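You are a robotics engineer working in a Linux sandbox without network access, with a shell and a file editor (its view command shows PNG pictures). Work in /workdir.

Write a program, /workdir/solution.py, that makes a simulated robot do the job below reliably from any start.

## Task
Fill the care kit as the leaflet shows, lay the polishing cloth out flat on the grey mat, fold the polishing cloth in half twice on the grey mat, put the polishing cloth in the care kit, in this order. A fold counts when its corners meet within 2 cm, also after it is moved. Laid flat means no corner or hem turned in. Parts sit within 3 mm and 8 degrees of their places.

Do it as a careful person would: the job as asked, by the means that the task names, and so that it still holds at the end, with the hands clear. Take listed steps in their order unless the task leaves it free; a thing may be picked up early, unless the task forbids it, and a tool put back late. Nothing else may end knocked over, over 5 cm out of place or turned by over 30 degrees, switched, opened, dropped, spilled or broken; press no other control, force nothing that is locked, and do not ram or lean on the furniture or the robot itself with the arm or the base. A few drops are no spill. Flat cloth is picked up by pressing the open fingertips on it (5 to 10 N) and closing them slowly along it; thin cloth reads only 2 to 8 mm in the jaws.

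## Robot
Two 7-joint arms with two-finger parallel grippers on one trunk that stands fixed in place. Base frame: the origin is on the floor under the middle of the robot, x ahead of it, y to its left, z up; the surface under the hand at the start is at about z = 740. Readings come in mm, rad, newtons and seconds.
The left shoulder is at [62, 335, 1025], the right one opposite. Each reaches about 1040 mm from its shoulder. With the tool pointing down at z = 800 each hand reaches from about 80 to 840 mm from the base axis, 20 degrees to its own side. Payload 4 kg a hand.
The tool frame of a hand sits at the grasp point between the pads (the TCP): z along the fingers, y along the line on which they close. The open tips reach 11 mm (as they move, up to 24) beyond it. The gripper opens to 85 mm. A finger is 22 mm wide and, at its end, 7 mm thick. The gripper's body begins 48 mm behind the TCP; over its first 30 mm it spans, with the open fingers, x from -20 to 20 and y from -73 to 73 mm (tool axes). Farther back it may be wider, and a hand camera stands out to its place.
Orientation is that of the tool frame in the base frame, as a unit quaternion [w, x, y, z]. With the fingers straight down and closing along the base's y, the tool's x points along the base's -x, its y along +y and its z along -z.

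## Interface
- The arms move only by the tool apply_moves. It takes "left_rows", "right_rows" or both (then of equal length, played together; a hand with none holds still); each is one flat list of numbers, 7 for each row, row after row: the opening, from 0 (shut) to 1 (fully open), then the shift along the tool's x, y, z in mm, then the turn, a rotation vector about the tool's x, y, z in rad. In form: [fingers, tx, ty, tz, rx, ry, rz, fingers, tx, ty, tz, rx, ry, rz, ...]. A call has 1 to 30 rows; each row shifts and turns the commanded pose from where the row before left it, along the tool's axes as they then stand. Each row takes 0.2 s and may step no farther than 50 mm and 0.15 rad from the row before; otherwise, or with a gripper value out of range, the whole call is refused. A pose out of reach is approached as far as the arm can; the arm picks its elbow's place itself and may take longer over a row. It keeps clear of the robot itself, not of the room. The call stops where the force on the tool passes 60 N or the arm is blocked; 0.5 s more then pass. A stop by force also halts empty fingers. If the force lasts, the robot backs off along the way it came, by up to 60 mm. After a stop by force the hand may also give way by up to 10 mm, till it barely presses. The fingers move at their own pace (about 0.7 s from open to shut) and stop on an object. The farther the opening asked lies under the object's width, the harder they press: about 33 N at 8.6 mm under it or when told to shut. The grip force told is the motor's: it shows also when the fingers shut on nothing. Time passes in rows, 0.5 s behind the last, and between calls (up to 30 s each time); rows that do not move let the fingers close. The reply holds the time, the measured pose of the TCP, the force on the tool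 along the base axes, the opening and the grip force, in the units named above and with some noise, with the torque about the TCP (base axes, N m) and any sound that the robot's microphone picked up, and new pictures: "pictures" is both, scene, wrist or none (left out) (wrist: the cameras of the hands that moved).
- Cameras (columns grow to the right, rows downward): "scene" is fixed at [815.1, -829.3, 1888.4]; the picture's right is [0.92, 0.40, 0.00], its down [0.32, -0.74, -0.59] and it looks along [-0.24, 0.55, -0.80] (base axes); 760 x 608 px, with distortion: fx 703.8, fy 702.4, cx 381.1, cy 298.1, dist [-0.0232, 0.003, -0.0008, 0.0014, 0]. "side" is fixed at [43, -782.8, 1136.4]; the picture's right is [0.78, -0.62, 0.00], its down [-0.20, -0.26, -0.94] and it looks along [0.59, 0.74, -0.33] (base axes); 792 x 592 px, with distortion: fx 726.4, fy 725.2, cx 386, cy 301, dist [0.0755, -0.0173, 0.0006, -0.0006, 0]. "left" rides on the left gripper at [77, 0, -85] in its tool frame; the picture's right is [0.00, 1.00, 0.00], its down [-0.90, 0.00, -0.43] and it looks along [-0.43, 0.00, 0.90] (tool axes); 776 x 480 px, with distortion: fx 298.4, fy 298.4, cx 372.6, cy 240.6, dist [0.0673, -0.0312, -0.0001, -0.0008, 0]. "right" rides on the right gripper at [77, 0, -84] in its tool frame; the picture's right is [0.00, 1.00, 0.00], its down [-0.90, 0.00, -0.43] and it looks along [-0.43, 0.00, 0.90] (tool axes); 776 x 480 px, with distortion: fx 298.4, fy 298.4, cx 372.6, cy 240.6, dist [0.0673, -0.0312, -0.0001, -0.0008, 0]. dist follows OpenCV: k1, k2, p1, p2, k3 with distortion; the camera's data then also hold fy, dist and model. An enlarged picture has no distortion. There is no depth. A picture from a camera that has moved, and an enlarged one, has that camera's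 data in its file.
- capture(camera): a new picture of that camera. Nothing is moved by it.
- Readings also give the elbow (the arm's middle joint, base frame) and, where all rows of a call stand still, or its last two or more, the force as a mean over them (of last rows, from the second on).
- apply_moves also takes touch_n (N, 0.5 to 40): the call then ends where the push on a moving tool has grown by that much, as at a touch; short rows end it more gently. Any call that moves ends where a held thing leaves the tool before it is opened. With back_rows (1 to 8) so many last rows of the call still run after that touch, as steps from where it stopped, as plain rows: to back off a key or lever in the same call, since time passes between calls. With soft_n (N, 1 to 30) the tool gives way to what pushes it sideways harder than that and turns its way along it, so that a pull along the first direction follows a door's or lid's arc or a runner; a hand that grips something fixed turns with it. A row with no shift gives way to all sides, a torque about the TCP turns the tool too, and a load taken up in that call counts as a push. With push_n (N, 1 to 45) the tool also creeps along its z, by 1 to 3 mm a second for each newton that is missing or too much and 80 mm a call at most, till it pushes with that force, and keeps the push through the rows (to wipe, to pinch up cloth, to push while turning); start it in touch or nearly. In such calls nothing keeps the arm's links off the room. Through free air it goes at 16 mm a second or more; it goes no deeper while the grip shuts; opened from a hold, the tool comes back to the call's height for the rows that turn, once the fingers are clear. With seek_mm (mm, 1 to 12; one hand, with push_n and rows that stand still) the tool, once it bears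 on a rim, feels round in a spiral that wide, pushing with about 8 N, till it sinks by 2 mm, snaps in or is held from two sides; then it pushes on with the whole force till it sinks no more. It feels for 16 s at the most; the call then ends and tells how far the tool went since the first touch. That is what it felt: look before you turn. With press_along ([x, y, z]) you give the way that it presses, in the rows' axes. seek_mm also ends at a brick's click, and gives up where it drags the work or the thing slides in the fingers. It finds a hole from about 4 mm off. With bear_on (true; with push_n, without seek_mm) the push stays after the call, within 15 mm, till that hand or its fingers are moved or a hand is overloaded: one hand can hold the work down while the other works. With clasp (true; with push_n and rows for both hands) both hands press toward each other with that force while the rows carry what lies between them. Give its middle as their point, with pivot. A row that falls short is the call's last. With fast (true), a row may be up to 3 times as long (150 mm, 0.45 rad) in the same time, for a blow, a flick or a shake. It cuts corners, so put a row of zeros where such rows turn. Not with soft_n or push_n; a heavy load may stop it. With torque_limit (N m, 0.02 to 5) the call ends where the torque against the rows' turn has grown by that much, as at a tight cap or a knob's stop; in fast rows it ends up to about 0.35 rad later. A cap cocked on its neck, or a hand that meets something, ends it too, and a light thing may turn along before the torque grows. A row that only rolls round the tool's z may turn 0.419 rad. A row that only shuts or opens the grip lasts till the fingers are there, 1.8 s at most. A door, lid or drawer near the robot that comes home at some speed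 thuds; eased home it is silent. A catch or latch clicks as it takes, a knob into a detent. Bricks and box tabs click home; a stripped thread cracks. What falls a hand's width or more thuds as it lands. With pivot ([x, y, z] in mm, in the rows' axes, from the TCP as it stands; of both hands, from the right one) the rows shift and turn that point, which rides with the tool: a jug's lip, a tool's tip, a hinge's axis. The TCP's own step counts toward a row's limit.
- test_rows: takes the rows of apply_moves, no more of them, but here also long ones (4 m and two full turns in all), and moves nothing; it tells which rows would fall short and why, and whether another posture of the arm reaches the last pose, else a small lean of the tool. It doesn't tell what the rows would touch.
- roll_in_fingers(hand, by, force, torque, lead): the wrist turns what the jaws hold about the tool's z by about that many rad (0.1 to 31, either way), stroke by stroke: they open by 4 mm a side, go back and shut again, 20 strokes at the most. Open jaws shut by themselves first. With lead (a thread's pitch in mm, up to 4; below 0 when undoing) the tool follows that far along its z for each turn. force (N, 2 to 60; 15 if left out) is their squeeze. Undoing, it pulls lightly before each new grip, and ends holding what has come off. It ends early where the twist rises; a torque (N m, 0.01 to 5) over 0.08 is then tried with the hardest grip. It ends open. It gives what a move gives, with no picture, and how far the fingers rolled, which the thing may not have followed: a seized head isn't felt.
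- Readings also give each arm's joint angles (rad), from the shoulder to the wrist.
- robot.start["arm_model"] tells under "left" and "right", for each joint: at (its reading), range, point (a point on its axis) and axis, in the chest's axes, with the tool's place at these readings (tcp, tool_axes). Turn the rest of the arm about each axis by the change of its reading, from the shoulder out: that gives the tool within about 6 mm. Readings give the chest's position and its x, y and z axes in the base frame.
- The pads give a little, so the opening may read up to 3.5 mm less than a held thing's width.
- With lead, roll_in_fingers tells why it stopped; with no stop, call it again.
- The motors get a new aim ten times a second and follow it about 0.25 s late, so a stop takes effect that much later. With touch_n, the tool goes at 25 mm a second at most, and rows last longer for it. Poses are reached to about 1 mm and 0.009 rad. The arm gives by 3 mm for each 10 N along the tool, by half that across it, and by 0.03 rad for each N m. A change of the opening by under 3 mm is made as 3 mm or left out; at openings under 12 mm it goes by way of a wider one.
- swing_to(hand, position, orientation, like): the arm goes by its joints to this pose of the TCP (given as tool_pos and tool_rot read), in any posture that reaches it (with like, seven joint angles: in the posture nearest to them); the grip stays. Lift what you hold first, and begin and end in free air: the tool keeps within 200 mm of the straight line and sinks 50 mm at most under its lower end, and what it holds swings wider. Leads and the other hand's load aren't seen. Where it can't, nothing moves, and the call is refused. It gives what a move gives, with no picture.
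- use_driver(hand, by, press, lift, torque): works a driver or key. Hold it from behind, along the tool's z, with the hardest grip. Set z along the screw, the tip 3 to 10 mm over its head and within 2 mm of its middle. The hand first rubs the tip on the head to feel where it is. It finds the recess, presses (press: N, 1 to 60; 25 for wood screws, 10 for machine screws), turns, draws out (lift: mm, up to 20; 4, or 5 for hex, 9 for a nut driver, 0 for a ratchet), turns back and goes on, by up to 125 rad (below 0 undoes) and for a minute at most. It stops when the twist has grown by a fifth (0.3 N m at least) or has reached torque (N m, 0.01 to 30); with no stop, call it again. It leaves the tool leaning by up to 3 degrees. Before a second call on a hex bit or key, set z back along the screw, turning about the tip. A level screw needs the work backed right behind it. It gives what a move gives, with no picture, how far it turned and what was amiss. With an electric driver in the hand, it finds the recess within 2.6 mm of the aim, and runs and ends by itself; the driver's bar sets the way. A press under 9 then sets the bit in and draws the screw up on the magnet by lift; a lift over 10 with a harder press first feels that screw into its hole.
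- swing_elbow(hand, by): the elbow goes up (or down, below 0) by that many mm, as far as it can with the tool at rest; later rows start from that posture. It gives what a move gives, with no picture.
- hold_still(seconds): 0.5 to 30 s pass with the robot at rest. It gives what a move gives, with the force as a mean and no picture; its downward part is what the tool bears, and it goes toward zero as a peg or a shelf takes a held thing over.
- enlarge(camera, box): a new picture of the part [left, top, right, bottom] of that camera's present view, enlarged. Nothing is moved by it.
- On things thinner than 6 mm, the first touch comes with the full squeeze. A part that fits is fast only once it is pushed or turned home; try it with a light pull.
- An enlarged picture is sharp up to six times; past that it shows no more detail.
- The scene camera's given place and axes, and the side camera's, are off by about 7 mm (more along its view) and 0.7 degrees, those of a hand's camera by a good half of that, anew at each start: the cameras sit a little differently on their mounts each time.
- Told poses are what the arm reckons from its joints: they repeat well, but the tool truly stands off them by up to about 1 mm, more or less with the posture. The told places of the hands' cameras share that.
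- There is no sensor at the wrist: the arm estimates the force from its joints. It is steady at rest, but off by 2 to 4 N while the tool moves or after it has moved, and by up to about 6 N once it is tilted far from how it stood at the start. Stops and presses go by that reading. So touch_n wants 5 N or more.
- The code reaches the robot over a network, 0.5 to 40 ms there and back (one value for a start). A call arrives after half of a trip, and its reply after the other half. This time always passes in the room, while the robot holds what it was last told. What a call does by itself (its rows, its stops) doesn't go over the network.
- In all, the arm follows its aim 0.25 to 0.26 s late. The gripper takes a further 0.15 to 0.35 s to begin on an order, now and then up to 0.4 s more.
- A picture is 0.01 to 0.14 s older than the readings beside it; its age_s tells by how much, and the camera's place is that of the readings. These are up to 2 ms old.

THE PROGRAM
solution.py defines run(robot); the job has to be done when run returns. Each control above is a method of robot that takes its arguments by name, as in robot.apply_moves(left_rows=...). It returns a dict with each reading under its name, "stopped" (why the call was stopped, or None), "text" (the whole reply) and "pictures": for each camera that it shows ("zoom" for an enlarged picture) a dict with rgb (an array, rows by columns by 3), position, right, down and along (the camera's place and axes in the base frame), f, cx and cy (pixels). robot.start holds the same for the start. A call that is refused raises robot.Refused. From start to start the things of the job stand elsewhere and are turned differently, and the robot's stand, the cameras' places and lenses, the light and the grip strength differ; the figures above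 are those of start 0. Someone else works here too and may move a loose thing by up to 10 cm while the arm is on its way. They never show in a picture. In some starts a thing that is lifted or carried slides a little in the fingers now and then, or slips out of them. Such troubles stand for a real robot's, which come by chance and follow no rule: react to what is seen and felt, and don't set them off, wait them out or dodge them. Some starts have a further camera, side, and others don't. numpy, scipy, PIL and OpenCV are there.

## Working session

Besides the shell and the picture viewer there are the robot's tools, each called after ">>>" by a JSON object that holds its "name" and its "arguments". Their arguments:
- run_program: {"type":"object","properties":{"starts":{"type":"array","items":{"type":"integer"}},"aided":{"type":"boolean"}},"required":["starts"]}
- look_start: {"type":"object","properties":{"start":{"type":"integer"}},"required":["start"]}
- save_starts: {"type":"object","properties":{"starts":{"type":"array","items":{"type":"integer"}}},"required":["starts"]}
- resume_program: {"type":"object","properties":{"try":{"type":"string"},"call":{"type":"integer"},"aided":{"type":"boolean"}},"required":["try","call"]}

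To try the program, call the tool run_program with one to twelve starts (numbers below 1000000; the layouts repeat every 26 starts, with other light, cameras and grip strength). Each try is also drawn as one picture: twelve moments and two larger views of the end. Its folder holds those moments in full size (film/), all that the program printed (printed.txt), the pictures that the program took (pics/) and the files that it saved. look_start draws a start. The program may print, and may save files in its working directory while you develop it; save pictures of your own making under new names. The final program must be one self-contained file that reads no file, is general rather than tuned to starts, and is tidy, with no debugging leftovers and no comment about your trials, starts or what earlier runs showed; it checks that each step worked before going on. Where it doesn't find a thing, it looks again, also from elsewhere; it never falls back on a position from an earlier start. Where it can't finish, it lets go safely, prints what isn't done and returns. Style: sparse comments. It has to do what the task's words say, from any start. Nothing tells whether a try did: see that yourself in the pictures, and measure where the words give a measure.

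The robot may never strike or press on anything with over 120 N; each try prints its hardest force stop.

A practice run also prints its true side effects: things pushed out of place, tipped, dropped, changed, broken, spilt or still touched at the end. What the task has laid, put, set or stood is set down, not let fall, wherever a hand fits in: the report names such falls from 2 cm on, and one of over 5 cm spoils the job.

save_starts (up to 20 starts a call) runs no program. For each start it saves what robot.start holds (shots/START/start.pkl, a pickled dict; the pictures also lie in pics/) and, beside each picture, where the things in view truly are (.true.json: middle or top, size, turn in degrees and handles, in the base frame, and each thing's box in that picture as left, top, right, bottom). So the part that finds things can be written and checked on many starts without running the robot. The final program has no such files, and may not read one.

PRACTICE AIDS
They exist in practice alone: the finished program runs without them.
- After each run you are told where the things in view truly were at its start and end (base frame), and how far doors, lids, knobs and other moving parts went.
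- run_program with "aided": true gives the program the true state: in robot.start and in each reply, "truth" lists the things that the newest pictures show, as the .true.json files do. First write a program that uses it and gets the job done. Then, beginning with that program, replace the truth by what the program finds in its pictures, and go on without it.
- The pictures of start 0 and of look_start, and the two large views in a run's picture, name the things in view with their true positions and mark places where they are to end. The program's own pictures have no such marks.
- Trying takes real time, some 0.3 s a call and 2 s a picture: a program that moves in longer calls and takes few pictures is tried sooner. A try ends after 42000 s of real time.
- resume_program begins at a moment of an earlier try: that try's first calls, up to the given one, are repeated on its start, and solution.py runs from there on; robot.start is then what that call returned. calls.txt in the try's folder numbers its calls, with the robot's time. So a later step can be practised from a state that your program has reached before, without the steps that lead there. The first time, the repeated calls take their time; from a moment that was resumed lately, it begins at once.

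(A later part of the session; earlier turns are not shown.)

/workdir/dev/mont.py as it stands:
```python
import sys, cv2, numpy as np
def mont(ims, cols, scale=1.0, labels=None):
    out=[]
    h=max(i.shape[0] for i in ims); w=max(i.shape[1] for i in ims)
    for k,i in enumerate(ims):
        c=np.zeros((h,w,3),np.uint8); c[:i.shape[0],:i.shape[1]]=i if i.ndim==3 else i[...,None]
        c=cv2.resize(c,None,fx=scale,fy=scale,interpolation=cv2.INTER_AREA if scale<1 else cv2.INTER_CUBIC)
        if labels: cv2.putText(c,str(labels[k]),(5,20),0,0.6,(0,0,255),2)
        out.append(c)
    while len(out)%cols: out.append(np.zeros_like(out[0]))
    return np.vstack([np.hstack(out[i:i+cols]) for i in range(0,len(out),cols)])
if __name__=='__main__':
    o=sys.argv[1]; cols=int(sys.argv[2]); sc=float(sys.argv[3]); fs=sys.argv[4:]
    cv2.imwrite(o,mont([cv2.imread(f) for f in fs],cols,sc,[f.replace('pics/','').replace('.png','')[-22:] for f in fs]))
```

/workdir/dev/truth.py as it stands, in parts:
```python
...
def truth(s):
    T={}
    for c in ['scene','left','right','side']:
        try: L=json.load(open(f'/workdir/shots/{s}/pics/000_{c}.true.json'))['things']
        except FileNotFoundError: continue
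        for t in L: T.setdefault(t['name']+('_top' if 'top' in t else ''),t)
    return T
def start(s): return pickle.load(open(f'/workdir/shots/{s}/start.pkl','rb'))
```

View /workdir/view/a.png

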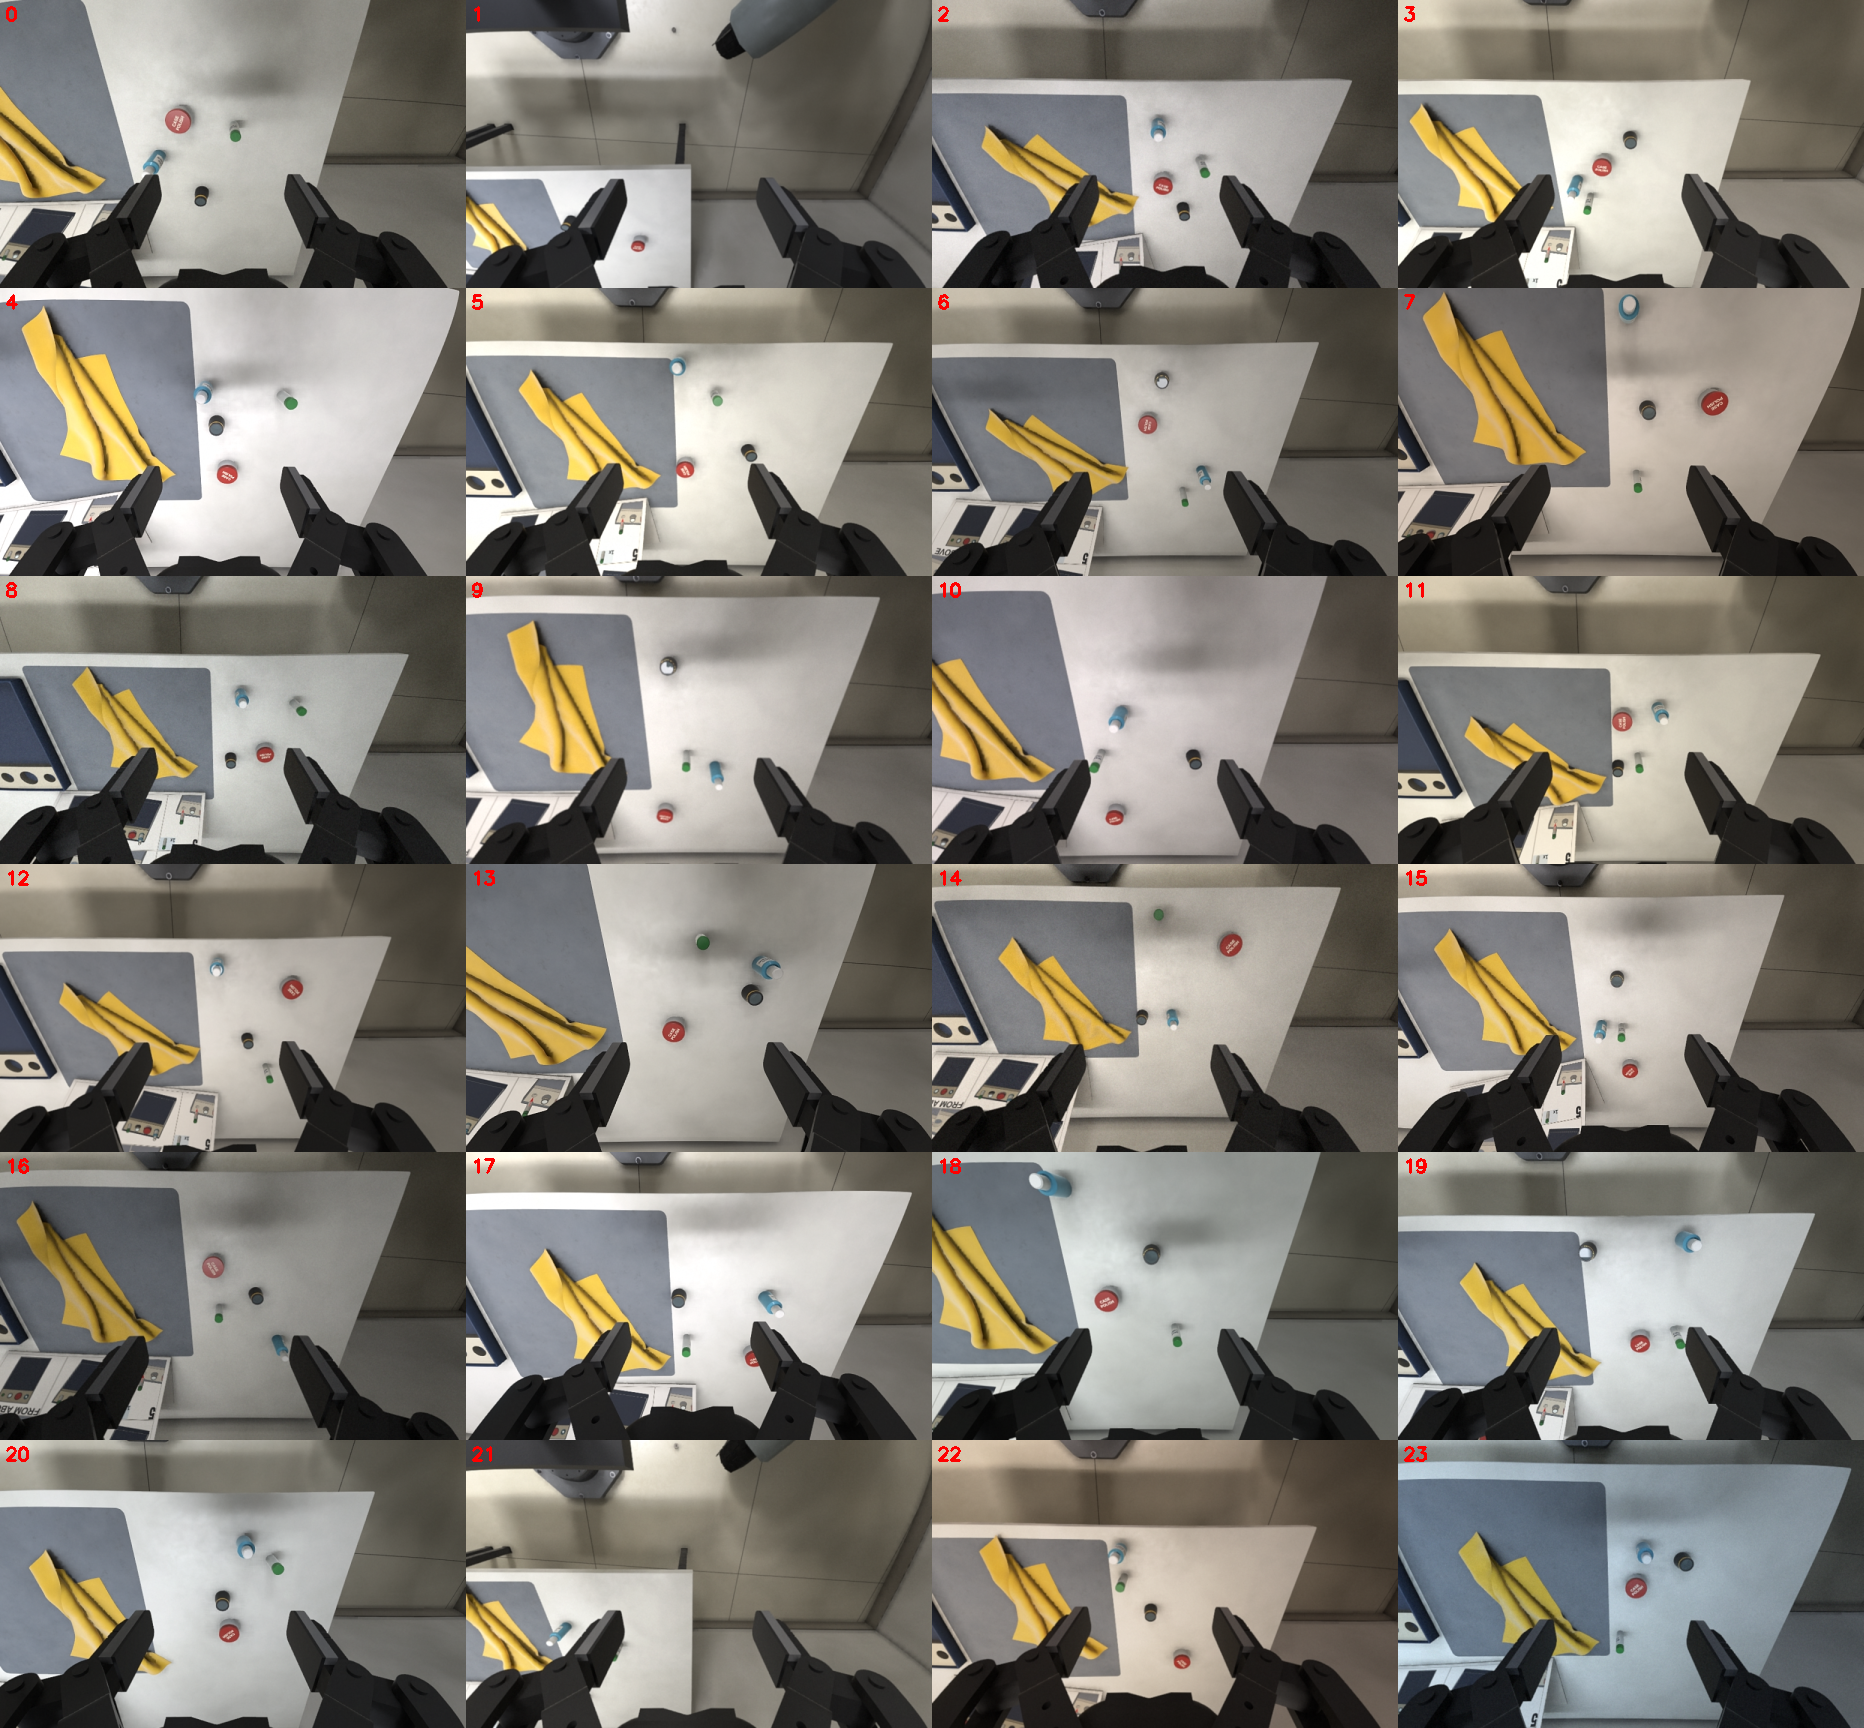

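```bash
cd /workdir; cat > dev/core0.py <<'E'
import math
import numpy as np
import cv2
from scipy.spatial.transform import Rotation as Rot

HANDS = ("left", "right")
UP = np.array([0.0, 0.0, 1.0])
def V(*a): return np.array(a, float)
def aim(az=0.0, lean=0.0, roll=0.0):
    return Rot.from_euler("ZYZ", [az, -lean, roll], degrees=True).as_matrix() @ np.diag([1.0, -1.0, -1.0])

class Rig:
    def __init__(self, robot):
        self.robot = robot; self.r = robot.start
        self.cmd = {h: self.pose(h) for h in HANDS}
        self.grip = {h: (0.0 if self.r[h + "_finger_force"] > 8 else min(1.0, self.r[h + "_grip_width"] / 85)) for h in HANDS}
        self.truth = {}; self.note(self.r); self.n = 0
    def note(self, r):
        for t in r.get("truth") or []:
            self.truth[t["name"] + ("_top" if "top" in t else "")] = t
    def pose(self, h):
        q = self.r[h + "_tool_rot"]
        return np.array(self.r[h + "_tool_pos"]), Rot.from_quat([*q[1:], q[0]]).as_matrix()
    def play(self, paths, **opts):
        n = max(len(p) for p in paths.values())
        for i0 in range(0, n, 30):
            args = {}
            for h, path in paths.items():
                path = (list(path) + [path[-1]] * n)[:n][i0:i0 + 30]
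                p, R = self.cmd[h]; rows = []
                for p1, R1, g in path:
                    rows += [g, *(R.T @ (p1 - p)), *Rot.from_matrix(R.T @ R1).as_rotvec()]
                    p, R = p1, R1
                self.cmd[h] = p, R; self.grip[h] = g
                args[h + "_rows"] = [float(v) for v in rows]
            self.r = self.robot.apply_moves(**args, **opts); self.note(self.r); self.n += 1
            for h in paths:
                p, R = self.pose(h)
                if self.r["stopped"] or "push_n" in opts or np.linalg.norm(p - self.cmd[h][0]) > 2.5:
                    if not opts: print("  resync", h, (p - self.cmd[h][0]).round(1), self.r["stopped"])
                    self.cmd[h] = p, self.cmd[h][1] if Rot.from_matrix(R.T @ self.cmd[h][1]).magnitude() < 0.03 else R
            if self.r["stopped"]: break
        return self.r
    def route(self, legs, step=45.0, turn=0.14):
        """legs: list of dicts hand -> (p, R, g) (None keeps)"""
        hands = [h for h in HANDS if any(h in l for l in legs)]
        cur = {h: (*self.cmd[h], self.grip[h]) for h in hands}
        out = {h: [] for h in hands}
        for leg in legs:
            n = leg.get("n", 1); st = leg.get("step", step); goal = {}
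            for h in hands:
                t = (tuple(leg.get(h, ())) + (None,) * 3)[:3]
                goal[h] = tuple(c if v is None else v for v, c in zip(t, cur[h]))
                n = max(n, math.ceil(np.linalg.norm(goal[h][0] - cur[h][0]) / st), math.ceil(Rot.from_matrix(cur[h][1].T @ goal[h][1]).magnitude() / turn))
            for h in hands:
                (p0, R0, g0), (p1, R1, g1) = cur[h], goal[h]
                rv = Rot.from_matrix(R0.T @ R1).as_rotvec()
                out[h] += [(p0 + (p1 - p0) * s, R0 @ Rot.from_rotvec(rv * s).as_matrix(), g0 + (g1 - g0) * s) for s in np.arange(1, n + 1) / n]
            cur = goal
        return out
    def go(self, *legs, step=45.0, **opts):
        return self.play(self.route(legs, step), **opts)
    def show(self, tag="", hands=HANDS):
        r = self.r
        print(f"[{self.n}] t={r['t']} {tag}", r["stopped"] or "", *[f"| {h[0]} p={r[h+'_tool_pos']} F={r[h+'_contact_force']} w={r[h+'_grip_width']} gf={r[h+'_finger_force']}" for h in hands],
              *[l for l in r["text"].split("\n") if not l.startswith(("left_", "right_", "chest", "t:")) and "joints allow" not in l])
    def snap(self, cam, centre=None, half=150):
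        self.n += 1
        if centre is None:
            r = self.robot.capture(camera=cam)
        else:
            c = self.cams[cam]; d = centre - c["position"]; z = d @ c["along"]
            u, v = c["cx"] + c["f"] * d @ c["right"] / z, c["cy"] + c["f"] * d @ c["down"] / z
            k = half * c["f"] / z; H, W = c["rgb"].shape[:2]
            r = self.robot.enlarge(camera=cam, box=[int(max(0, u - k)), int(max(0, v - k * .78)), int(min(W, u + k)), int(min(H, v + k * .78))])
        self.note(r)
        return list(r["pictures"].values())[0]
    def cloth(self, tag=""):
        c = self.truth["polishing cloth"]
        print("   cloth", tag, c["own_corners"], "open", c["lies_open"], "top", c["top_z"])
        return np.array(c["own_corners"])
    def face(self):
        mid = {}
        for h in HANDS:
            j = self.r[h + "_joint angles"][6]
            mid[h] = (None, aim(90 if j > 0 else -90))
        self.go(mid, {h: (None, aim()) for h in HANDS})
E
cat > dev/x1.py <<'E'

def run(robot):
    g=Rig(robot); g.cams=robot.start['pictures']
    C=g.cloth()
    g.face(); g.show(); print(g.r['left_joint angles'],g.r['right_joint angles'])
    g.snap('left'); g.snap('right')
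    cen=C.mean(0)
    # pinch points
    P={}
    for h,i,a,b in (('left',3,2,0),('right',2,3,1)):
        d=(C[a]-C[i])/np.linalg.norm(C[a]-C[i])+(C[b]-C[i])/np.linalg.norm(C[b]-C[i]); d[2]=0; d/=np.linalg.norm(d)
        P[h]=C[i]+d*28; P[h][2]=740
    R={'left':aim(-10,10),'right':aim(10,10)}
    g.go({h:(P[h]+UP*150,R[h],0.45) for h in HANDS},{h:(P[h]+UP*45,) for h in HANDS},pictures='wrist'); g.show()
    for h in HANDS:
        g.go({h:(P[h]+UP*5,)},step=4,touch_n=5); g.show('touch',[h])
        g.go({h:(None,None,0.0),'n':12},{'n':3},push_n=7); g.show('pinch',[h])
        g.snap('side',P[h],60)
        g.go({h:(g.cmd[h][0]+UP*25,)},step=8,pictures='wrist'); g.show('lift',[h])
        g.snap('side',P[h],60); g.cloth()
    for z in (900,1000,1100):
        g.go({'left':(V(620,-60+115,z),aim(-10,10)),'right':(V(620,-60-115,z),aim(10,10))},step=25); g.show('up')
        g.snap('side',V(620,-60,900),300); g.cloth()
E
cat dev/core0.py dev/x1.py > solution.py
```

```text
(no output)
```

>>> {"name": "run_program", "arguments": {"starts": [0], "aided": true}}

```text
start 0: the program ran to its end; ended at 53 s after 23 calls; force stops 0; side effects: ck cloth is still touched; picture: runs/004_start0/film.png
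truly, at the start (base frame, mm): link tube middle [605.0, 358.0, 769.0], turned -48.0 degrees; cleaner bottle middle [671.0, 206.0, 776.0], turned 177.0 degrees; polish tin middle [589.0, 259.0, 754.0], turned 154.0 degrees; black loupe middle [766.0, 289.0, 757.0], turned -10.0 degrees; polishing cloth middle [627.0, -71.0, 748.0], its own corners [[506.0, -50.0, 741.0], [457.0, -130.0, 749.0], [724.0, -157.0, 741.0], [728.0, 84.0, 742.0]], 44% lying open; grey mat top [615.0, -60.0, 740.0], turned -90.0 degrees; care kit top [557.0, -382.0, 745.0], turned -90.0 degrees; care kit middle [595.0, -382.0, 753.0], turned -90.0 degrees; care kit leaflet middle [884.0, -69.0, 873.0], turned -89.0 degrees
truly, at the end (base frame, mm): link tube middle [605.0, 358.0, 769.0], turned -48.0 degrees; cleaner bottle middle [671.0, 206.0, 776.0], turned 177.0 degrees; polish tin middle [589.0, 259.0, 754.0], turned 154.0 degrees; black loupe middle [766.0, 289.0, 757.0], turned -10.0 degrees; polishing cloth middle [636.0, -85.0, 762.0], its own corners [[531.0, -76.0, 802.0], [513.0, -177.0, 741.0], [724.0, -157.0, 741.0], [716.0, 82.0, 743.0]], 40% lying open; grey mat top [615.0, -60.0, 740.0], turned -90.0 degrees; care kit top [557.0, -382.0, 745.0], turned -90.0 degrees; care kit middle [595.0, -382.0, 753.0], turned -90.0 degrees; care kit leaflet middle [884.0, -69.0, 873.0], turned -89.0 degrees
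 -50.0, 741.0], [457.0, -130.0, 749.0], [724.0, -157.0, 741.0], [728.0, 84.0, 742.0]] open 0.44 top 772.0
[13] t=44.1 touch stopped in row 21 (right hand): the force on the tool changed by as much as was asked; the commanded pose now lies on the row's line, as far along as the tool got | r p=[549.9, -100.1, 764.8] F=[-0.2, -1.2, 2.6] w=38.1 gf=0.2 stopped in row 21 (right hand): the force on the tool changed by as much as was asked; the commanded pose now lies on the row's line, as far along as the tool got
[14] t=49.0 pinch stopped in row 11 (right hand): the held thing left the tool; the commanded pose is now the measured one | r p=[550.4, -98.1, 766.5] F=[-0.4, -2.6, 0.4] w=3.6 gf=0.3 stopped in row 11 (right hand): the held thing left the tool; the commanded pose is now the measured one
[16] t=50.3 lift  | r p=[550.0, -98.9, 791.9] F=[-0.6, -0.8, 0.7] w=2.0 gf=33.6
   cloth  [[508.0, -80.0, 766.0], [491.0, -131.0, 743.0], [724.0, -157.0, 741.0], [728.0, 84.0, 742.0]] open 0.42 top 792.0
  resync left [-111.   156.4 -109.3] None
  resync right [ -65.4   71.3 -102. ] None
[18] t=51.4 up  | l p=[509.0, 211.4, 790.7] F=[-0.6, 0.7, -0.4] w=0.0 gf=0.1 | r p=[554.6, -103.7, 798.0] F=[-0.5, -1.5, 0.3] w=2.0 gf=32.9 left hand out of reach, approached as far as the arm can: row 1 (row 1: joint 6, 7 at its end (1 is at the shoulder); short by 5.0 mm and 0.052 rad)
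   cloth  [[515.0, -78.0, 773.0], [492.0, -136.0, 751.0], [724.0, -157.0, 741.0], [730.0, 84.0, 742.0]] open 0.41 top 794.0
  resync left [-111.1  156.3 -209.5] None
  resync right [ -62.2   67.9 -188.7] None
[20] t=52.1 up  | l p=[508.9, 211.3, 790.5] F=[-0.4, 0.1, -0.3] w=0.0 gf=0.7 | r p=[557.8, -107.1, 811.3] F=[-1.0, -0.5, -1.1] w=2.0 gf=32.8 left hand out of reach, approached as far as the arm can: row 1 (row 1: joint 6, 7 at its end (1 is at the shoulder); short by 18.0 mm and 0.14 rad)
   cloth  [[523.0, -77.0, 785.0], [491.0, -151.0, 767.0], [724.0, -157.0, 741.0], [730.0, 83.0, 742.0]] open 0.4 top 800.0
  resync left [-111.1  156.2 -309.4] None
  resync right [ -58.2   63.4 -272.2] None
[22] t=52.9 up  | l p=[508.9, 211.2, 790.6] F=[-0.5, 0.1, -0.3] w=0.0 gf=0.3 | r p=[561.8, -111.6, 827.8] F=[-0.9, -0.9, -0.2] w=2.0 gf=32.5 left hand out of reach, approached as far as the arm can: row 1 (row 1: joint 6, 7 at its end (1 is at the shoulder); short by 23.0 mm and 0.14 rad)
   cloth  [[531.0, -76.0, 802.0], [513.0, -177.0, 741.0], [724.0, -157.0, 741.0], [716.0, 82.0, 743.0]] open 0.4 top 811.0
```

```bash
cd /workdir; cat > dev/last.sh <<'E'
#!/bin/bash
ls -d /workdir/runs/* | sort | tail -${1:-1}
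E
chmod +x dev/last.sh; R=$(dev/last.sh); cat $R/printed.txt; ls $R/pics/*.png
```

```text
   cloth  [[506.0, -50.0, 741.0], [457.0, -130.0, 749.0], [724.0, -157.0, 741.0], [728.0, 84.0, 742.0]] open 0.44 top 772.0
[1] t=2.3   | l p=[564.6, 337.4, 978.5] F=[1.6, 0.4, -0.9] w=85.2 gf=0.1 | r p=[512.2, -180.1, 992.0] F=[-0.4, -2.1, -0.4] w=85.2 gf=0.1 left hand out of reach, approached as far as the arm can: row 7 (row 7: joint 6, 7 at its end (1 is at the shoulder); short by 1.0 mm and 0.052 rad)
[0.616, 1.258, 2.026, 1.415, -1.295, 2.046, -3.067] [-0.038, 0.508, -0.569, 1.449, 0.276, 1.269, 1.674]
[4] t=5.2   | l p=[257.6, 405.3, 783.1] F=[0.1, 0.3, -0.8] w=38.8 gf=0.1 | r p=[358.7, -53.9, 784.5] F=[-1.2, -1.5, 1.1] w=38.1 gf=0.2
[7] t=22.8 touch stopped in row 20 (left hand): the force on the tool changed by as much as was asked; the commanded pose now lies on the row's line, as far along as the tool got | l p=[505.5, 216.7, 764.3] F=[-0.4, 0.6, 2.0] w=38.8 gf=0.0 stopped in row 20 (left hand): the force on the tool changed by as much as was asked; the commanded pose now lies on the row's line, as far along as the tool got
[8] t=31.5 pinch  | l p=[506.2, 216.8, 765.4] F=[-0.1, 1.3, 5.9] w=0.0 gf=0.8
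[10] t=32.8 lift  | l p=[504.9, 216.4, 786.9] F=[-0.8, 0.2, -1.8] w=0.0 gf=0.5
   cloth  [[506.0, -50.0, 741.0], [457.0, -130.0, 749.0], [724.0, -157.0, 741.0], [728.0, 84.0, 742.0]] open 0.44 top 772.0
[13] t=44.1 touch stopped in row 21 (right hand): the force on the tool changed by as much as was asked; the commanded pose now lies on the row's line, as far along as the tool got | r p=[549.9, -100.1, 764.8] F=[-0.2, -1.2, 2.6] w=38.1 gf=0.2 stopped in row 21 (right hand): the force on the tool changed by as much as was asked; the commanded pose now lies on the row's line, as far along as the tool got
[14] t=49.0 pinch stopped in row 11 (right hand): the held thing left the tool; the commanded pose is now the measured one | r p=[550.4, -98.1, 766.5] F=[-0.4, -2.6, 0.4] w=3.6 gf=0.3 stopped in row 11 (right hand): the held thing left the tool; the commanded pose is now the measured one
[16] t=50.3 lift  | r p=[550.0, -98.9, 791.9] F=[-0.6, -0.8, 0.7] w=2.0 gf=33.6
   cloth  [[508.0, -80.0, 766.0], [491.0, -131.0, 743.0], [724.0, -157.0, 741.0], [728.0, 84.0, 742.0]] open 0.42 top 792.0
  resync left [-111.   156.4 -109.3] None
  resync right [ -65.4   71.3 -102. ] None
[18] t=51.4 up  | l p=[509.0, 211.4, 790.7] F=[-0.6, 0.7, -0.4] w=0.0 gf=0.1 | r p=[554.6, -103.7, 798.0] F=[-0.5, -1.5, 0.3] w=2.0 gf=32.9 left hand out of reach, approached as far as the arm can: row 1 (row 1: joint 6, 7 at its end (1 is at the shoulder); short by 5.0 mm and 0.052 rad)
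   cloth  [[515.0, -78.0, 773.0], [492.0, -136.0, 751.0], [724.0, -157.0, 741.0], [730.0, 84.0, 742.0]] open 0.41 top 794.0
  resync left [-111.1  156.3 -209.5] None
  resync right [ -62.2   67.9 -188.7] None
[20] t=52.1 up  | l p=[508.9, 211.3, 790.5] F=[-0.4, 0.1, -0.3] w=0.0 gf=0.7 | r p=[557.8, -107.1, 811.3] F=[-1.0, -0.5, -1.1] w=2.0 gf=32.8 left hand out of reach, approached as far as the arm can: row 1 (row 1: joint 6, 7 at its end (1 is at the shoulder); short by 18.0 mm and 0.14 rad)
   cloth  [[523.0, -77.0, 785.0], [491.0, -151.0, 767.0], [724.0, -157.0, 741.0], [730.0, 83.0, 742.0]] open 0.4 top 800.0
  resync left [-111.1  156.2 -309.4] None
  resync right [ -58.2   63.4 -272.2] None
[22] t=52.9 up  | l p=[508.9, 211.2, 790.6] F=[-0.5, 0.1, -0.3] w=0.0 gf=0.3 | r p=[561.8, -111.6, 827.8] F=[-0.9, -0.9, -0.2] w=2.0 gf=32.5 left hand out of reach, approached as far as the arm can: row 1 (row 1: joint 6, 7 at its end (1 is at the shoulder); short by 23.0 mm and 0.14 rad)
   cloth  [[531.0, -76.0, 802.0], [513.0, -177.0, 741.0], [724.0, -157.0, 741.0], [716.0, 82.0, 743.0]] open 0.4 top 811.0
/workdir/runs/004_start0/pics/000_left.png
/workdir/runs/004_start0/pics/000_right.png
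/workdir/runs/004_start0/pics/000_scene.png
/workdir/runs/004_start0/pics/000_side.png
/workdir/runs/004_start0/pics/002_left.png
/workdir/runs/004_start0/pics/003_right.png
/workdir/runs/004_start0/pics/004_left.png
/workdir/runs/004_start0/pics/004_right.png
/workdir/runs/004_start0/pics/013_zoom.png
/workdir/runs/004_start0/pics/014_left.png
/workdir/runs/004_start0/pics/015_zoom.png
/workdir/runs/004_start0/pics/021_zoom.png
/workdir/runs/004_start0/pics/022_right.png
/workdir/runs/004_start0/pics/023_zoom.png
/workdir/runs/004_start0/pics/025_zoom.png
/workdir/runs/004_start0/pics/027_zoom.png
/workdir/runs/004_start0/pics/029_zoom.png
```

```bash
cd /workdir/runs/004_start0; cat calls.txt | tr '\n' ';'; ls -la --time-style=full-iso pics/*.png film/*| awk '{print $7,$9}' | tr '\n' ';'; python3 ../../dev/mont.py ../../view/a.png 2 1.0 pics/022_right.png pics/029_zoom.png pics/004_right.png pics/014_left.png
```

```text
1 2.3 s apply_moves;2 2.3 s capture;3 2.3 s capture;4 5.2 s apply_moves;5 11.7 s apply_moves;6 18.2 s apply_moves;7 22.8 s apply_moves;8 31.5 s apply_moves;9 31.5 s enlarge;10 32.8 s apply_moves;11 32.8 s enlarge;12 39.3 s apply_moves;13 44.1 s apply_moves;14 49.0 s apply_moves;15 49.0 s enlarge;16 50.3 s apply_moves;17 50.4 s enlarge;18 51.4 s apply_moves;19 51.4 s enlarge;20 52.1 s apply_moves;21 52.1 s enlarge;22 52.9 s apply_moves;23 52.9 s enlarge;00:00:00.000000000 film/00_0s.png;00:00:00.000000000 film/01_5s.png;00:00:00.000000000 film/02_5s.png;00:00:00.000000000 film/03_12s.png;00:00:00.000000000 film/04_18s.png;00:00:00.000000000 film/05_18s.png;00:00:00.000000000 film/06_31s.png;00:00:00.000000000 film/07_31s.png;00:00:00.000000000 film/08_39s.png;00:00:00.000000000 film/09_49s.png;00:00:00.000000000 film/10_49s.png;00:00:00.000000000 film/11_53s.png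;00:00:00.000000000 pics/000_left.png;00:00:00.000000000 pics/000_right.png;00:00:00.000000000 pics/000_scene.png;00:00:00.000000000 pics/000_side.png;00:00:00.000000000 pics/002_left.png;00:00:00.000000000 pics/003_right.png;00:00:00.000000000 pics/004_left.png;00:00:00.000000000 pics/004_right.png;00:00:00.000000000 pics/013_zoom.png;00:00:00.000000000 pics/014_left.png;00:00:00.000000000 pics/015_zoom.png;00:00:00.000000000 pics/021_zoom.png;00:00:00.000000000 pics/022_right.png;00:00:00.000000000 pics/023_zoom.png;00:00:00.000000000 pics/025_zoom.png;00:00:00.000000000 pics/027_zoom.png;00:00:00.000000000 pics/029_zoom.png;
```

View /workdir/view/a.png

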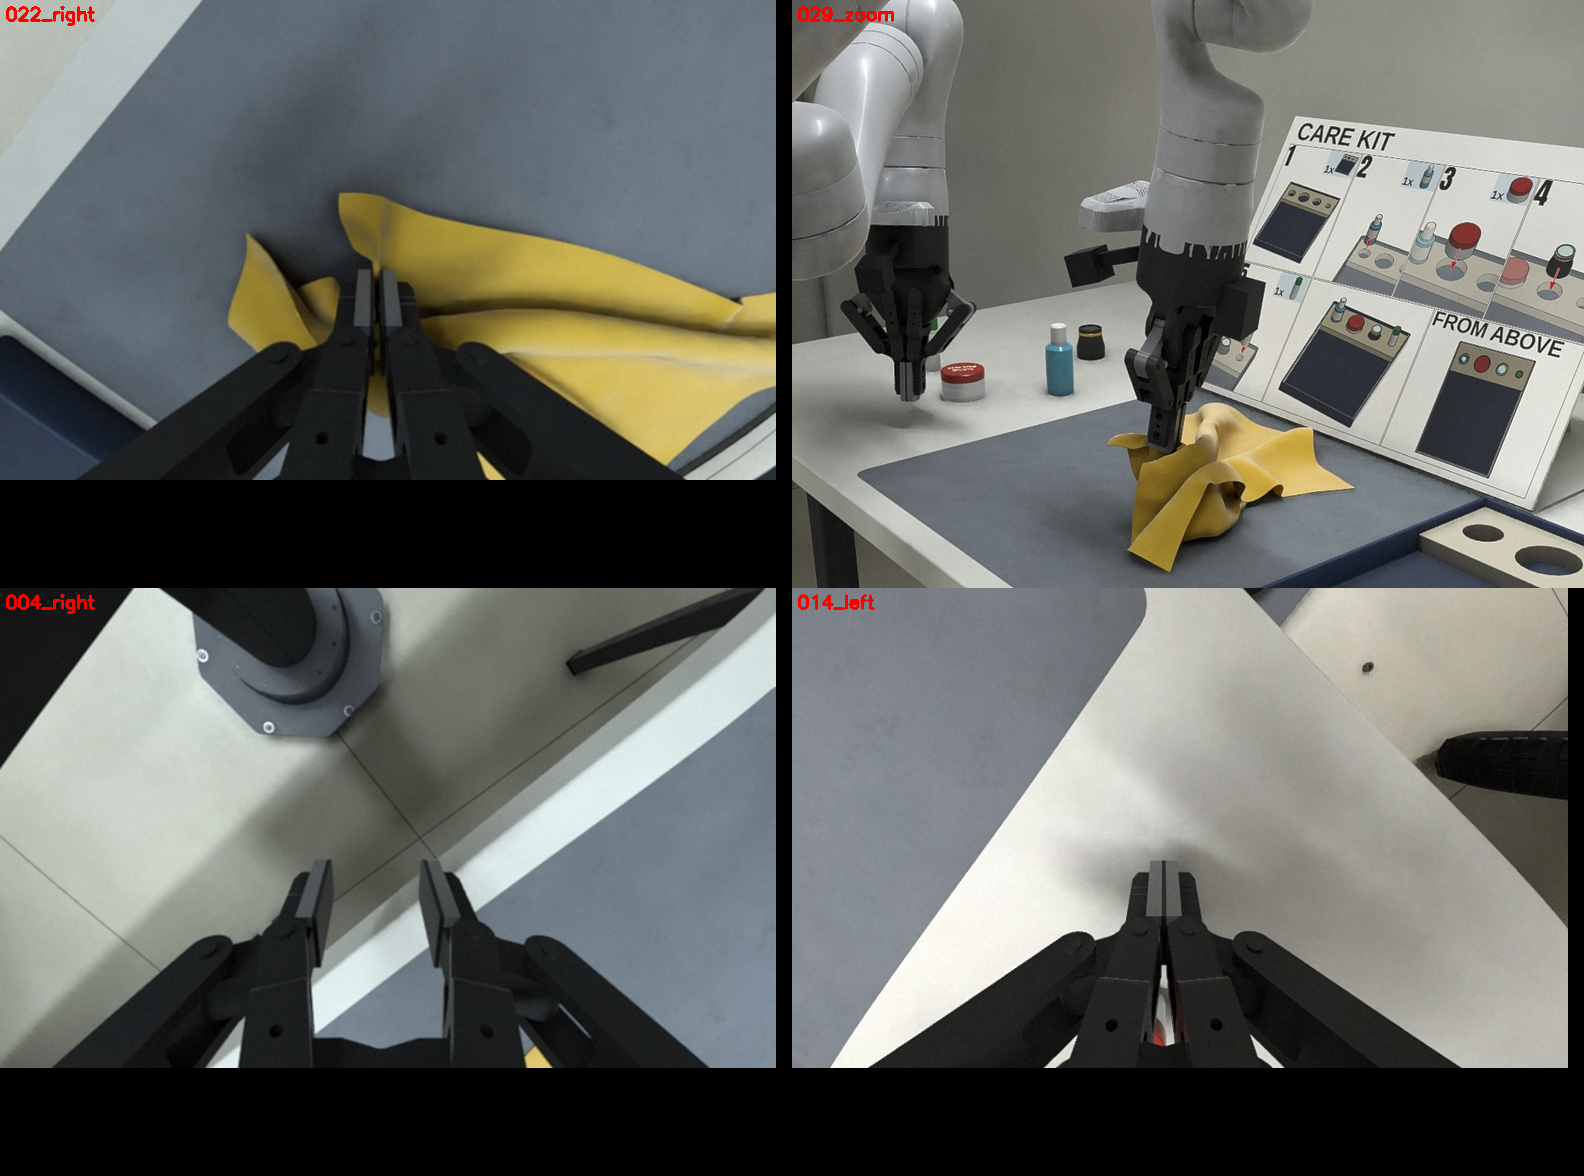

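```bash
cd /workdir; python3 - <<'E'
s=open('dev/core0.py').read()
s=s.replace('''            mid[h] = (None, aim(90 if j > 0 else -90))''','''            mid[h] = (None, aim(90 if j * (1 if h == "right" else -1) > 0 else -90))''')
s=s.replace("import math\n","import math, time\n")
s=s.replace("self.truth = {};","self.t0 = time.time(); self.truth = {};")
s=s.replace('''print(f"[{self.n}] t={r['t']} {tag}", r["stopped"] or "",''','''print(f"[{self.n}] t={r['t']} rt={time.time()-self.t0:.0f} {tag}",''')
s=s.replace('''*[l for l in r["text"]''','''*[l[:90] for l in r["text"]''')
s=s.replace('''            if self.r["stopped"]: break''','''            if "out of reach" in self.r["text"]:
                self.show("REACH"); print(self.r["text"]); raise SystemExit
            if self.r["stopped"]: break''')
open('dev/core0.py','w').write(s)
E
cat > dev/x1.py <<'E'

def run(robot):
    g=Rig(robot); g.cams=robot.start['pictures']
    C=g.cloth()
    g.face(); g.show(); print(g.r['left_joint angles'],g.r['right_joint angles'])
    P={}
    for h,i,a,b in (('left',3,2,0),('right',2,3,1)):
        d=(C[a]-C[i])/np.linalg.norm(C[a]-C[i])+(C[b]-C[i])/np.linalg.norm(C[b]-C[i]); d[2]=0; d/=np.linalg.norm(d)
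        P[h]=C[i]+d*28; P[h][2]=740
    R={'left':aim(-10,10),'right':aim(10,10)}
    g.go({h:(P[h]+UP*150,R[h],0.45) for h in HANDS},pictures='wrist'); g.show()
    g.go({h:(P[h]+UP*40,) for h in HANDS},pictures='wrist'); g.show()
    for h in HANDS:
        g.go({h:(P[h]+UP*10,)},step=4,touch_n=5); g.show('touch',[h])
        g.go({h:(None,None,0.0),'n':10},{'n':1},push_n=7); g.show('pinch',[h])
        g.go({h:(g.cmd[h][0]+UP*25,)},step=8,pictures='wrist'); g.show('lift',[h])
    g.snap('side',(P['left']+P['right'])/2,200); g.cloth()
    for z in (950,1100):
        g.go({'left':(V(620,-60+115,z),aim(-10,10)),'right':(V(620,-60-115,z),aim(10,10))},step=30); g.show('up')
        g.snap('side',V(620,-60,900),300); g.cloth()
E
cat dev/core0.py dev/x1.py > solution.py
```

```text
(no output)
```

>>> {"name": "run_program", "arguments": {"starts": [0], "aided": true}}

```text
start 0: the program ran to its end; ended at 32 s after 14 calls; force stops 0; side effects: ck cloth is still touched; picture: runs/005_start0/film.png
truly, at the start (base frame, mm): link tube middle [605.0, 358.0, 769.0], turned -48.0 degrees; cleaner bottle middle [671.0, 206.0, 776.0], turned 177.0 degrees; polish tin middle [589.0, 259.0, 754.0], turned 154.0 degrees; black loupe middle [766.0, 289.0, 757.0], turned -10.0 degrees; polishing cloth middle [627.0, -71.0, 748.0], its own corners [[506.0, -50.0, 741.0], [457.0, -130.0, 749.0], [724.0, -157.0, 741.0], [728.0, 84.0, 742.0]], 44% lying open; grey mat top [615.0, -60.0, 740.0], turned -90.0 degrees; care kit top [557.0, -382.0, 745.0], turned -90.0 degrees; care kit middle [595.0, -382.0, 753.0], turned -90.0 degrees; care kit leaflet middle [884.0, -69.0, 873.0], turned -89.0 degrees
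truly, at the end (base frame, mm): link tube middle [605.0, 358.0, 769.0], turned -48.0 degrees; cleaner bottle middle [671.0, 206.0, 776.0], turned 177.0 degrees; polish tin middle [589.0, 259.0, 754.0], turned 154.0 degrees; black loupe middle [766.0, 289.0, 757.0], turned -10.0 degrees; polishing cloth middle [614.0, -59.0, 963.0], its own corners [[613.0, 67.0, 807.0], [614.0, -214.0, 834.0], [628.0, -187.0, 1080.0], [680.0, 64.0, 1078.0]], 18% lying open; grey mat top [615.0, -60.0, 740.0], turned -90.0 degrees; care kit top [557.0, -382.0, 745.0], turned -90.0 degrees; care kit leaflet middle [884.0, -69.0, 873.0], turned -89.0 degrees; care kit middle [595.0, -382.0, 753.0], turned -90.0 degrees
   cloth  [[506.0, -50.0, 741.0], [457.0, -130.0, 749.0], [724.0, -157.0, 741.0], [728.0, 84.0, 742.0]] open 0.44 top 772.0
[1] t=5.4 rt=15  | l p=[565.9, 336.8, 979.7] F=[0.2, -0.5, -1.2] w=85.2 gf=0.1 | r p=[512.0, -180.7, 991.6] F=[-0.6, -0.3, -0.6] w=85.2 gf=0.0
[-0.007, 0.517, 0.012, 1.382, -0.003, 1.241, 0.023] [0.281, 0.445, -0.052, 1.463, 0.021, 1.239, -0.337]
[2] t=7.5 rt=25  | l p=[713.7, 59.3, 889.5] F=[-0.6, 0.9, -1.3] w=38.4 gf=0.2 | r p=[706.0, -136.2, 889.3] F=[0.1, 0.6, -0.5] w=38.1 gf=0.0
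[3] t=8.8 rt=34  | l p=[713.2, 60.1, 780.0] F=[-0.3, 1.7, -0.7] w=38.4 gf=0.0 | r p=[704.8, -136.4, 779.8] F=[-2.0, -0.8, -1.4] w=38.1 gf=0.0
[4] t=10.6 rt=51 touch | l p=[714.6, 59.6, 764.9] F=[0.5, 0.0, -0.2] w=38.4 gf=0.1 stopped in row 6 (left hand): the force on the tool changed by as much as was asked; the c
[5] t=15.1 rt=96 pinch | l p=[715.5, 56.5, 766.4] F=[-1.5, -1.8, 6.1] w=0.9 gf=33.1
[6] t=16.4 rt=112 lift | l p=[714.7, 59.6, 784.2] F=[0.7, -0.8, -1.3] w=0.9 gf=32.5
[7] t=18.2 rt=131 touch | r p=[705.2, -136.6, 764.6] F=[-0.7, 0.8, 1.2] w=38.1 gf=0.4 stopped in row 6 (right hand): the force on the tool changed by as much as was asked; the 
[8] t=27.3 rt=230 pinch | r p=[706.6, -133.5, 765.7] F=[-0.5, 1.9, 6.3] w=2.4 gf=13.4
[9] t=28.6 rt=247 lift | r p=[705.4, -136.8, 784.5] F=[-0.8, -1.3, -0.8] w=2.0 gf=10.9
   cloth  [[507.0, -51.0, 741.0], [466.0, -123.0, 742.0], [713.0, -154.0, 764.0], [739.0, 93.0, 753.0]] open 0.47 top 779.0
[11] t=30.6 rt=271 up | l p=[618.6, 54.4, 948.1] F=[-0.2, -0.1, -1.1] w=0.9 gf=32.7 | r p=[619.5, -175.1, 949.2] F=[-0.8, -1.0, -0.9] w=2.0 gf=10.8
   cloth  [[512.0, -33.0, 741.0], [473.0, -134.0, 743.0], [628.0, -188.0, 929.0], [667.0, 86.0, 925.0]] open 0.33 top 945.0
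[13] t=32.2 rt=290 up | l p=[618.4, 54.3, 1099.3] F=[0.3, 0.5, -1.1] w=0.9 gf=32.6 | r p=[619.4, -174.0, 1099.9] F=[0.2, -0.3, -0.7] w=2.0 gf=10.8
   cloth  [[614.0, 67.0, 807.0], [613.0, -214.0, 834.0], [628.0, -187.0, 1080.0], [680.0, 63.0, 1078.0]] open 0.18 top 1097.0
```

```bash
cd /workdir; R=$(dev/last.sh); cat $R/printed.txt; python3 dev/mont.py view/a.png 3 0.8 $(ls $R/pics/*.png | grep -v /000_)
```

```text
   cloth  [[506.0, -50.0, 741.0], [457.0, -130.0, 749.0], [724.0, -157.0, 741.0], [728.0, 84.0, 742.0]] open 0.44 top 772.0
[1] t=5.4 rt=15  | l p=[565.9, 336.8, 979.7] F=[0.2, -0.5, -1.2] w=85.2 gf=0.1 | r p=[512.0, -180.7, 991.6] F=[-0.6, -0.3, -0.6] w=85.2 gf=0.0
[-0.007, 0.517, 0.012, 1.382, -0.003, 1.241, 0.023] [0.281, 0.445, -0.052, 1.463, 0.021, 1.239, -0.337]
[2] t=7.5 rt=25  | l p=[713.7, 59.3, 889.5] F=[-0.6, 0.9, -1.3] w=38.4 gf=0.2 | r p=[706.0, -136.2, 889.3] F=[0.1, 0.6, -0.5] w=38.1 gf=0.0
[3] t=8.8 rt=34  | l p=[713.2, 60.1, 780.0] F=[-0.3, 1.7, -0.7] w=38.4 gf=0.0 | r p=[704.8, -136.4, 779.8] F=[-2.0, -0.8, -1.4] w=38.1 gf=0.0
[4] t=10.6 rt=51 touch | l p=[714.6, 59.6, 764.9] F=[0.5, 0.0, -0.2] w=38.4 gf=0.1 stopped in row 6 (left hand): the force on the tool changed by as much as was asked; the c
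[5] t=15.1 rt=96 pinch | l p=[715.5, 56.5, 766.4] F=[-1.5, -1.8, 6.1] w=0.9 gf=33.1
[6] t=16.4 rt=112 lift | l p=[714.7, 59.6, 784.2] F=[0.7, -0.8, -1.3] w=0.9 gf=32.5
[7] t=18.2 rt=131 touch | r p=[705.2, -136.6, 764.6] F=[-0.7, 0.8, 1.2] w=38.1 gf=0.4 stopped in row 6 (right hand): the force on the tool changed by as much as was asked; the 
[8] t=27.3 rt=230 pinch | r p=[706.6, -133.5, 765.7] F=[-0.5, 1.9, 6.3] w=2.4 gf=13.4
[9] t=28.6 rt=247 lift | r p=[705.4, -136.8, 784.5] F=[-0.8, -1.3, -0.8] w=2.0 gf=10.9
   cloth  [[507.0, -51.0, 741.0], [466.0, -123.0, 742.0], [713.0, -154.0, 764.0], [739.0, 93.0, 753.0]] open 0.47 top 779.0
[11] t=30.6 rt=271 up | l p=[618.6, 54.4, 948.1] F=[-0.2, -0.1, -1.1] w=0.9 gf=32.7 | r p=[619.5, -175.1, 949.2] F=[-0.8, -1.0, -0.9] w=2.0 gf=10.8
   cloth  [[512.0, -33.0, 741.0], [473.0, -134.0, 743.0], [628.0, -188.0, 929.0], [667.0, 86.0, 925.0]] open 0.33 top 945.0
[13] t=32.2 rt=290 up | l p=[618.4, 54.3, 1099.3] F=[0.3, 0.5, -1.1] w=0.9 gf=32.6 | r p=[619.4, -174.0, 1099.9] F=[0.2, -0.3, -0.7] w=2.0 gf=10.8
   cloth  [[614.0, 67.0, 807.0], [613.0, -214.0, 834.0], [628.0, -187.0, 1080.0], [680.0, 63.0, 1078.0]] open 0.18 top 1097.0
```

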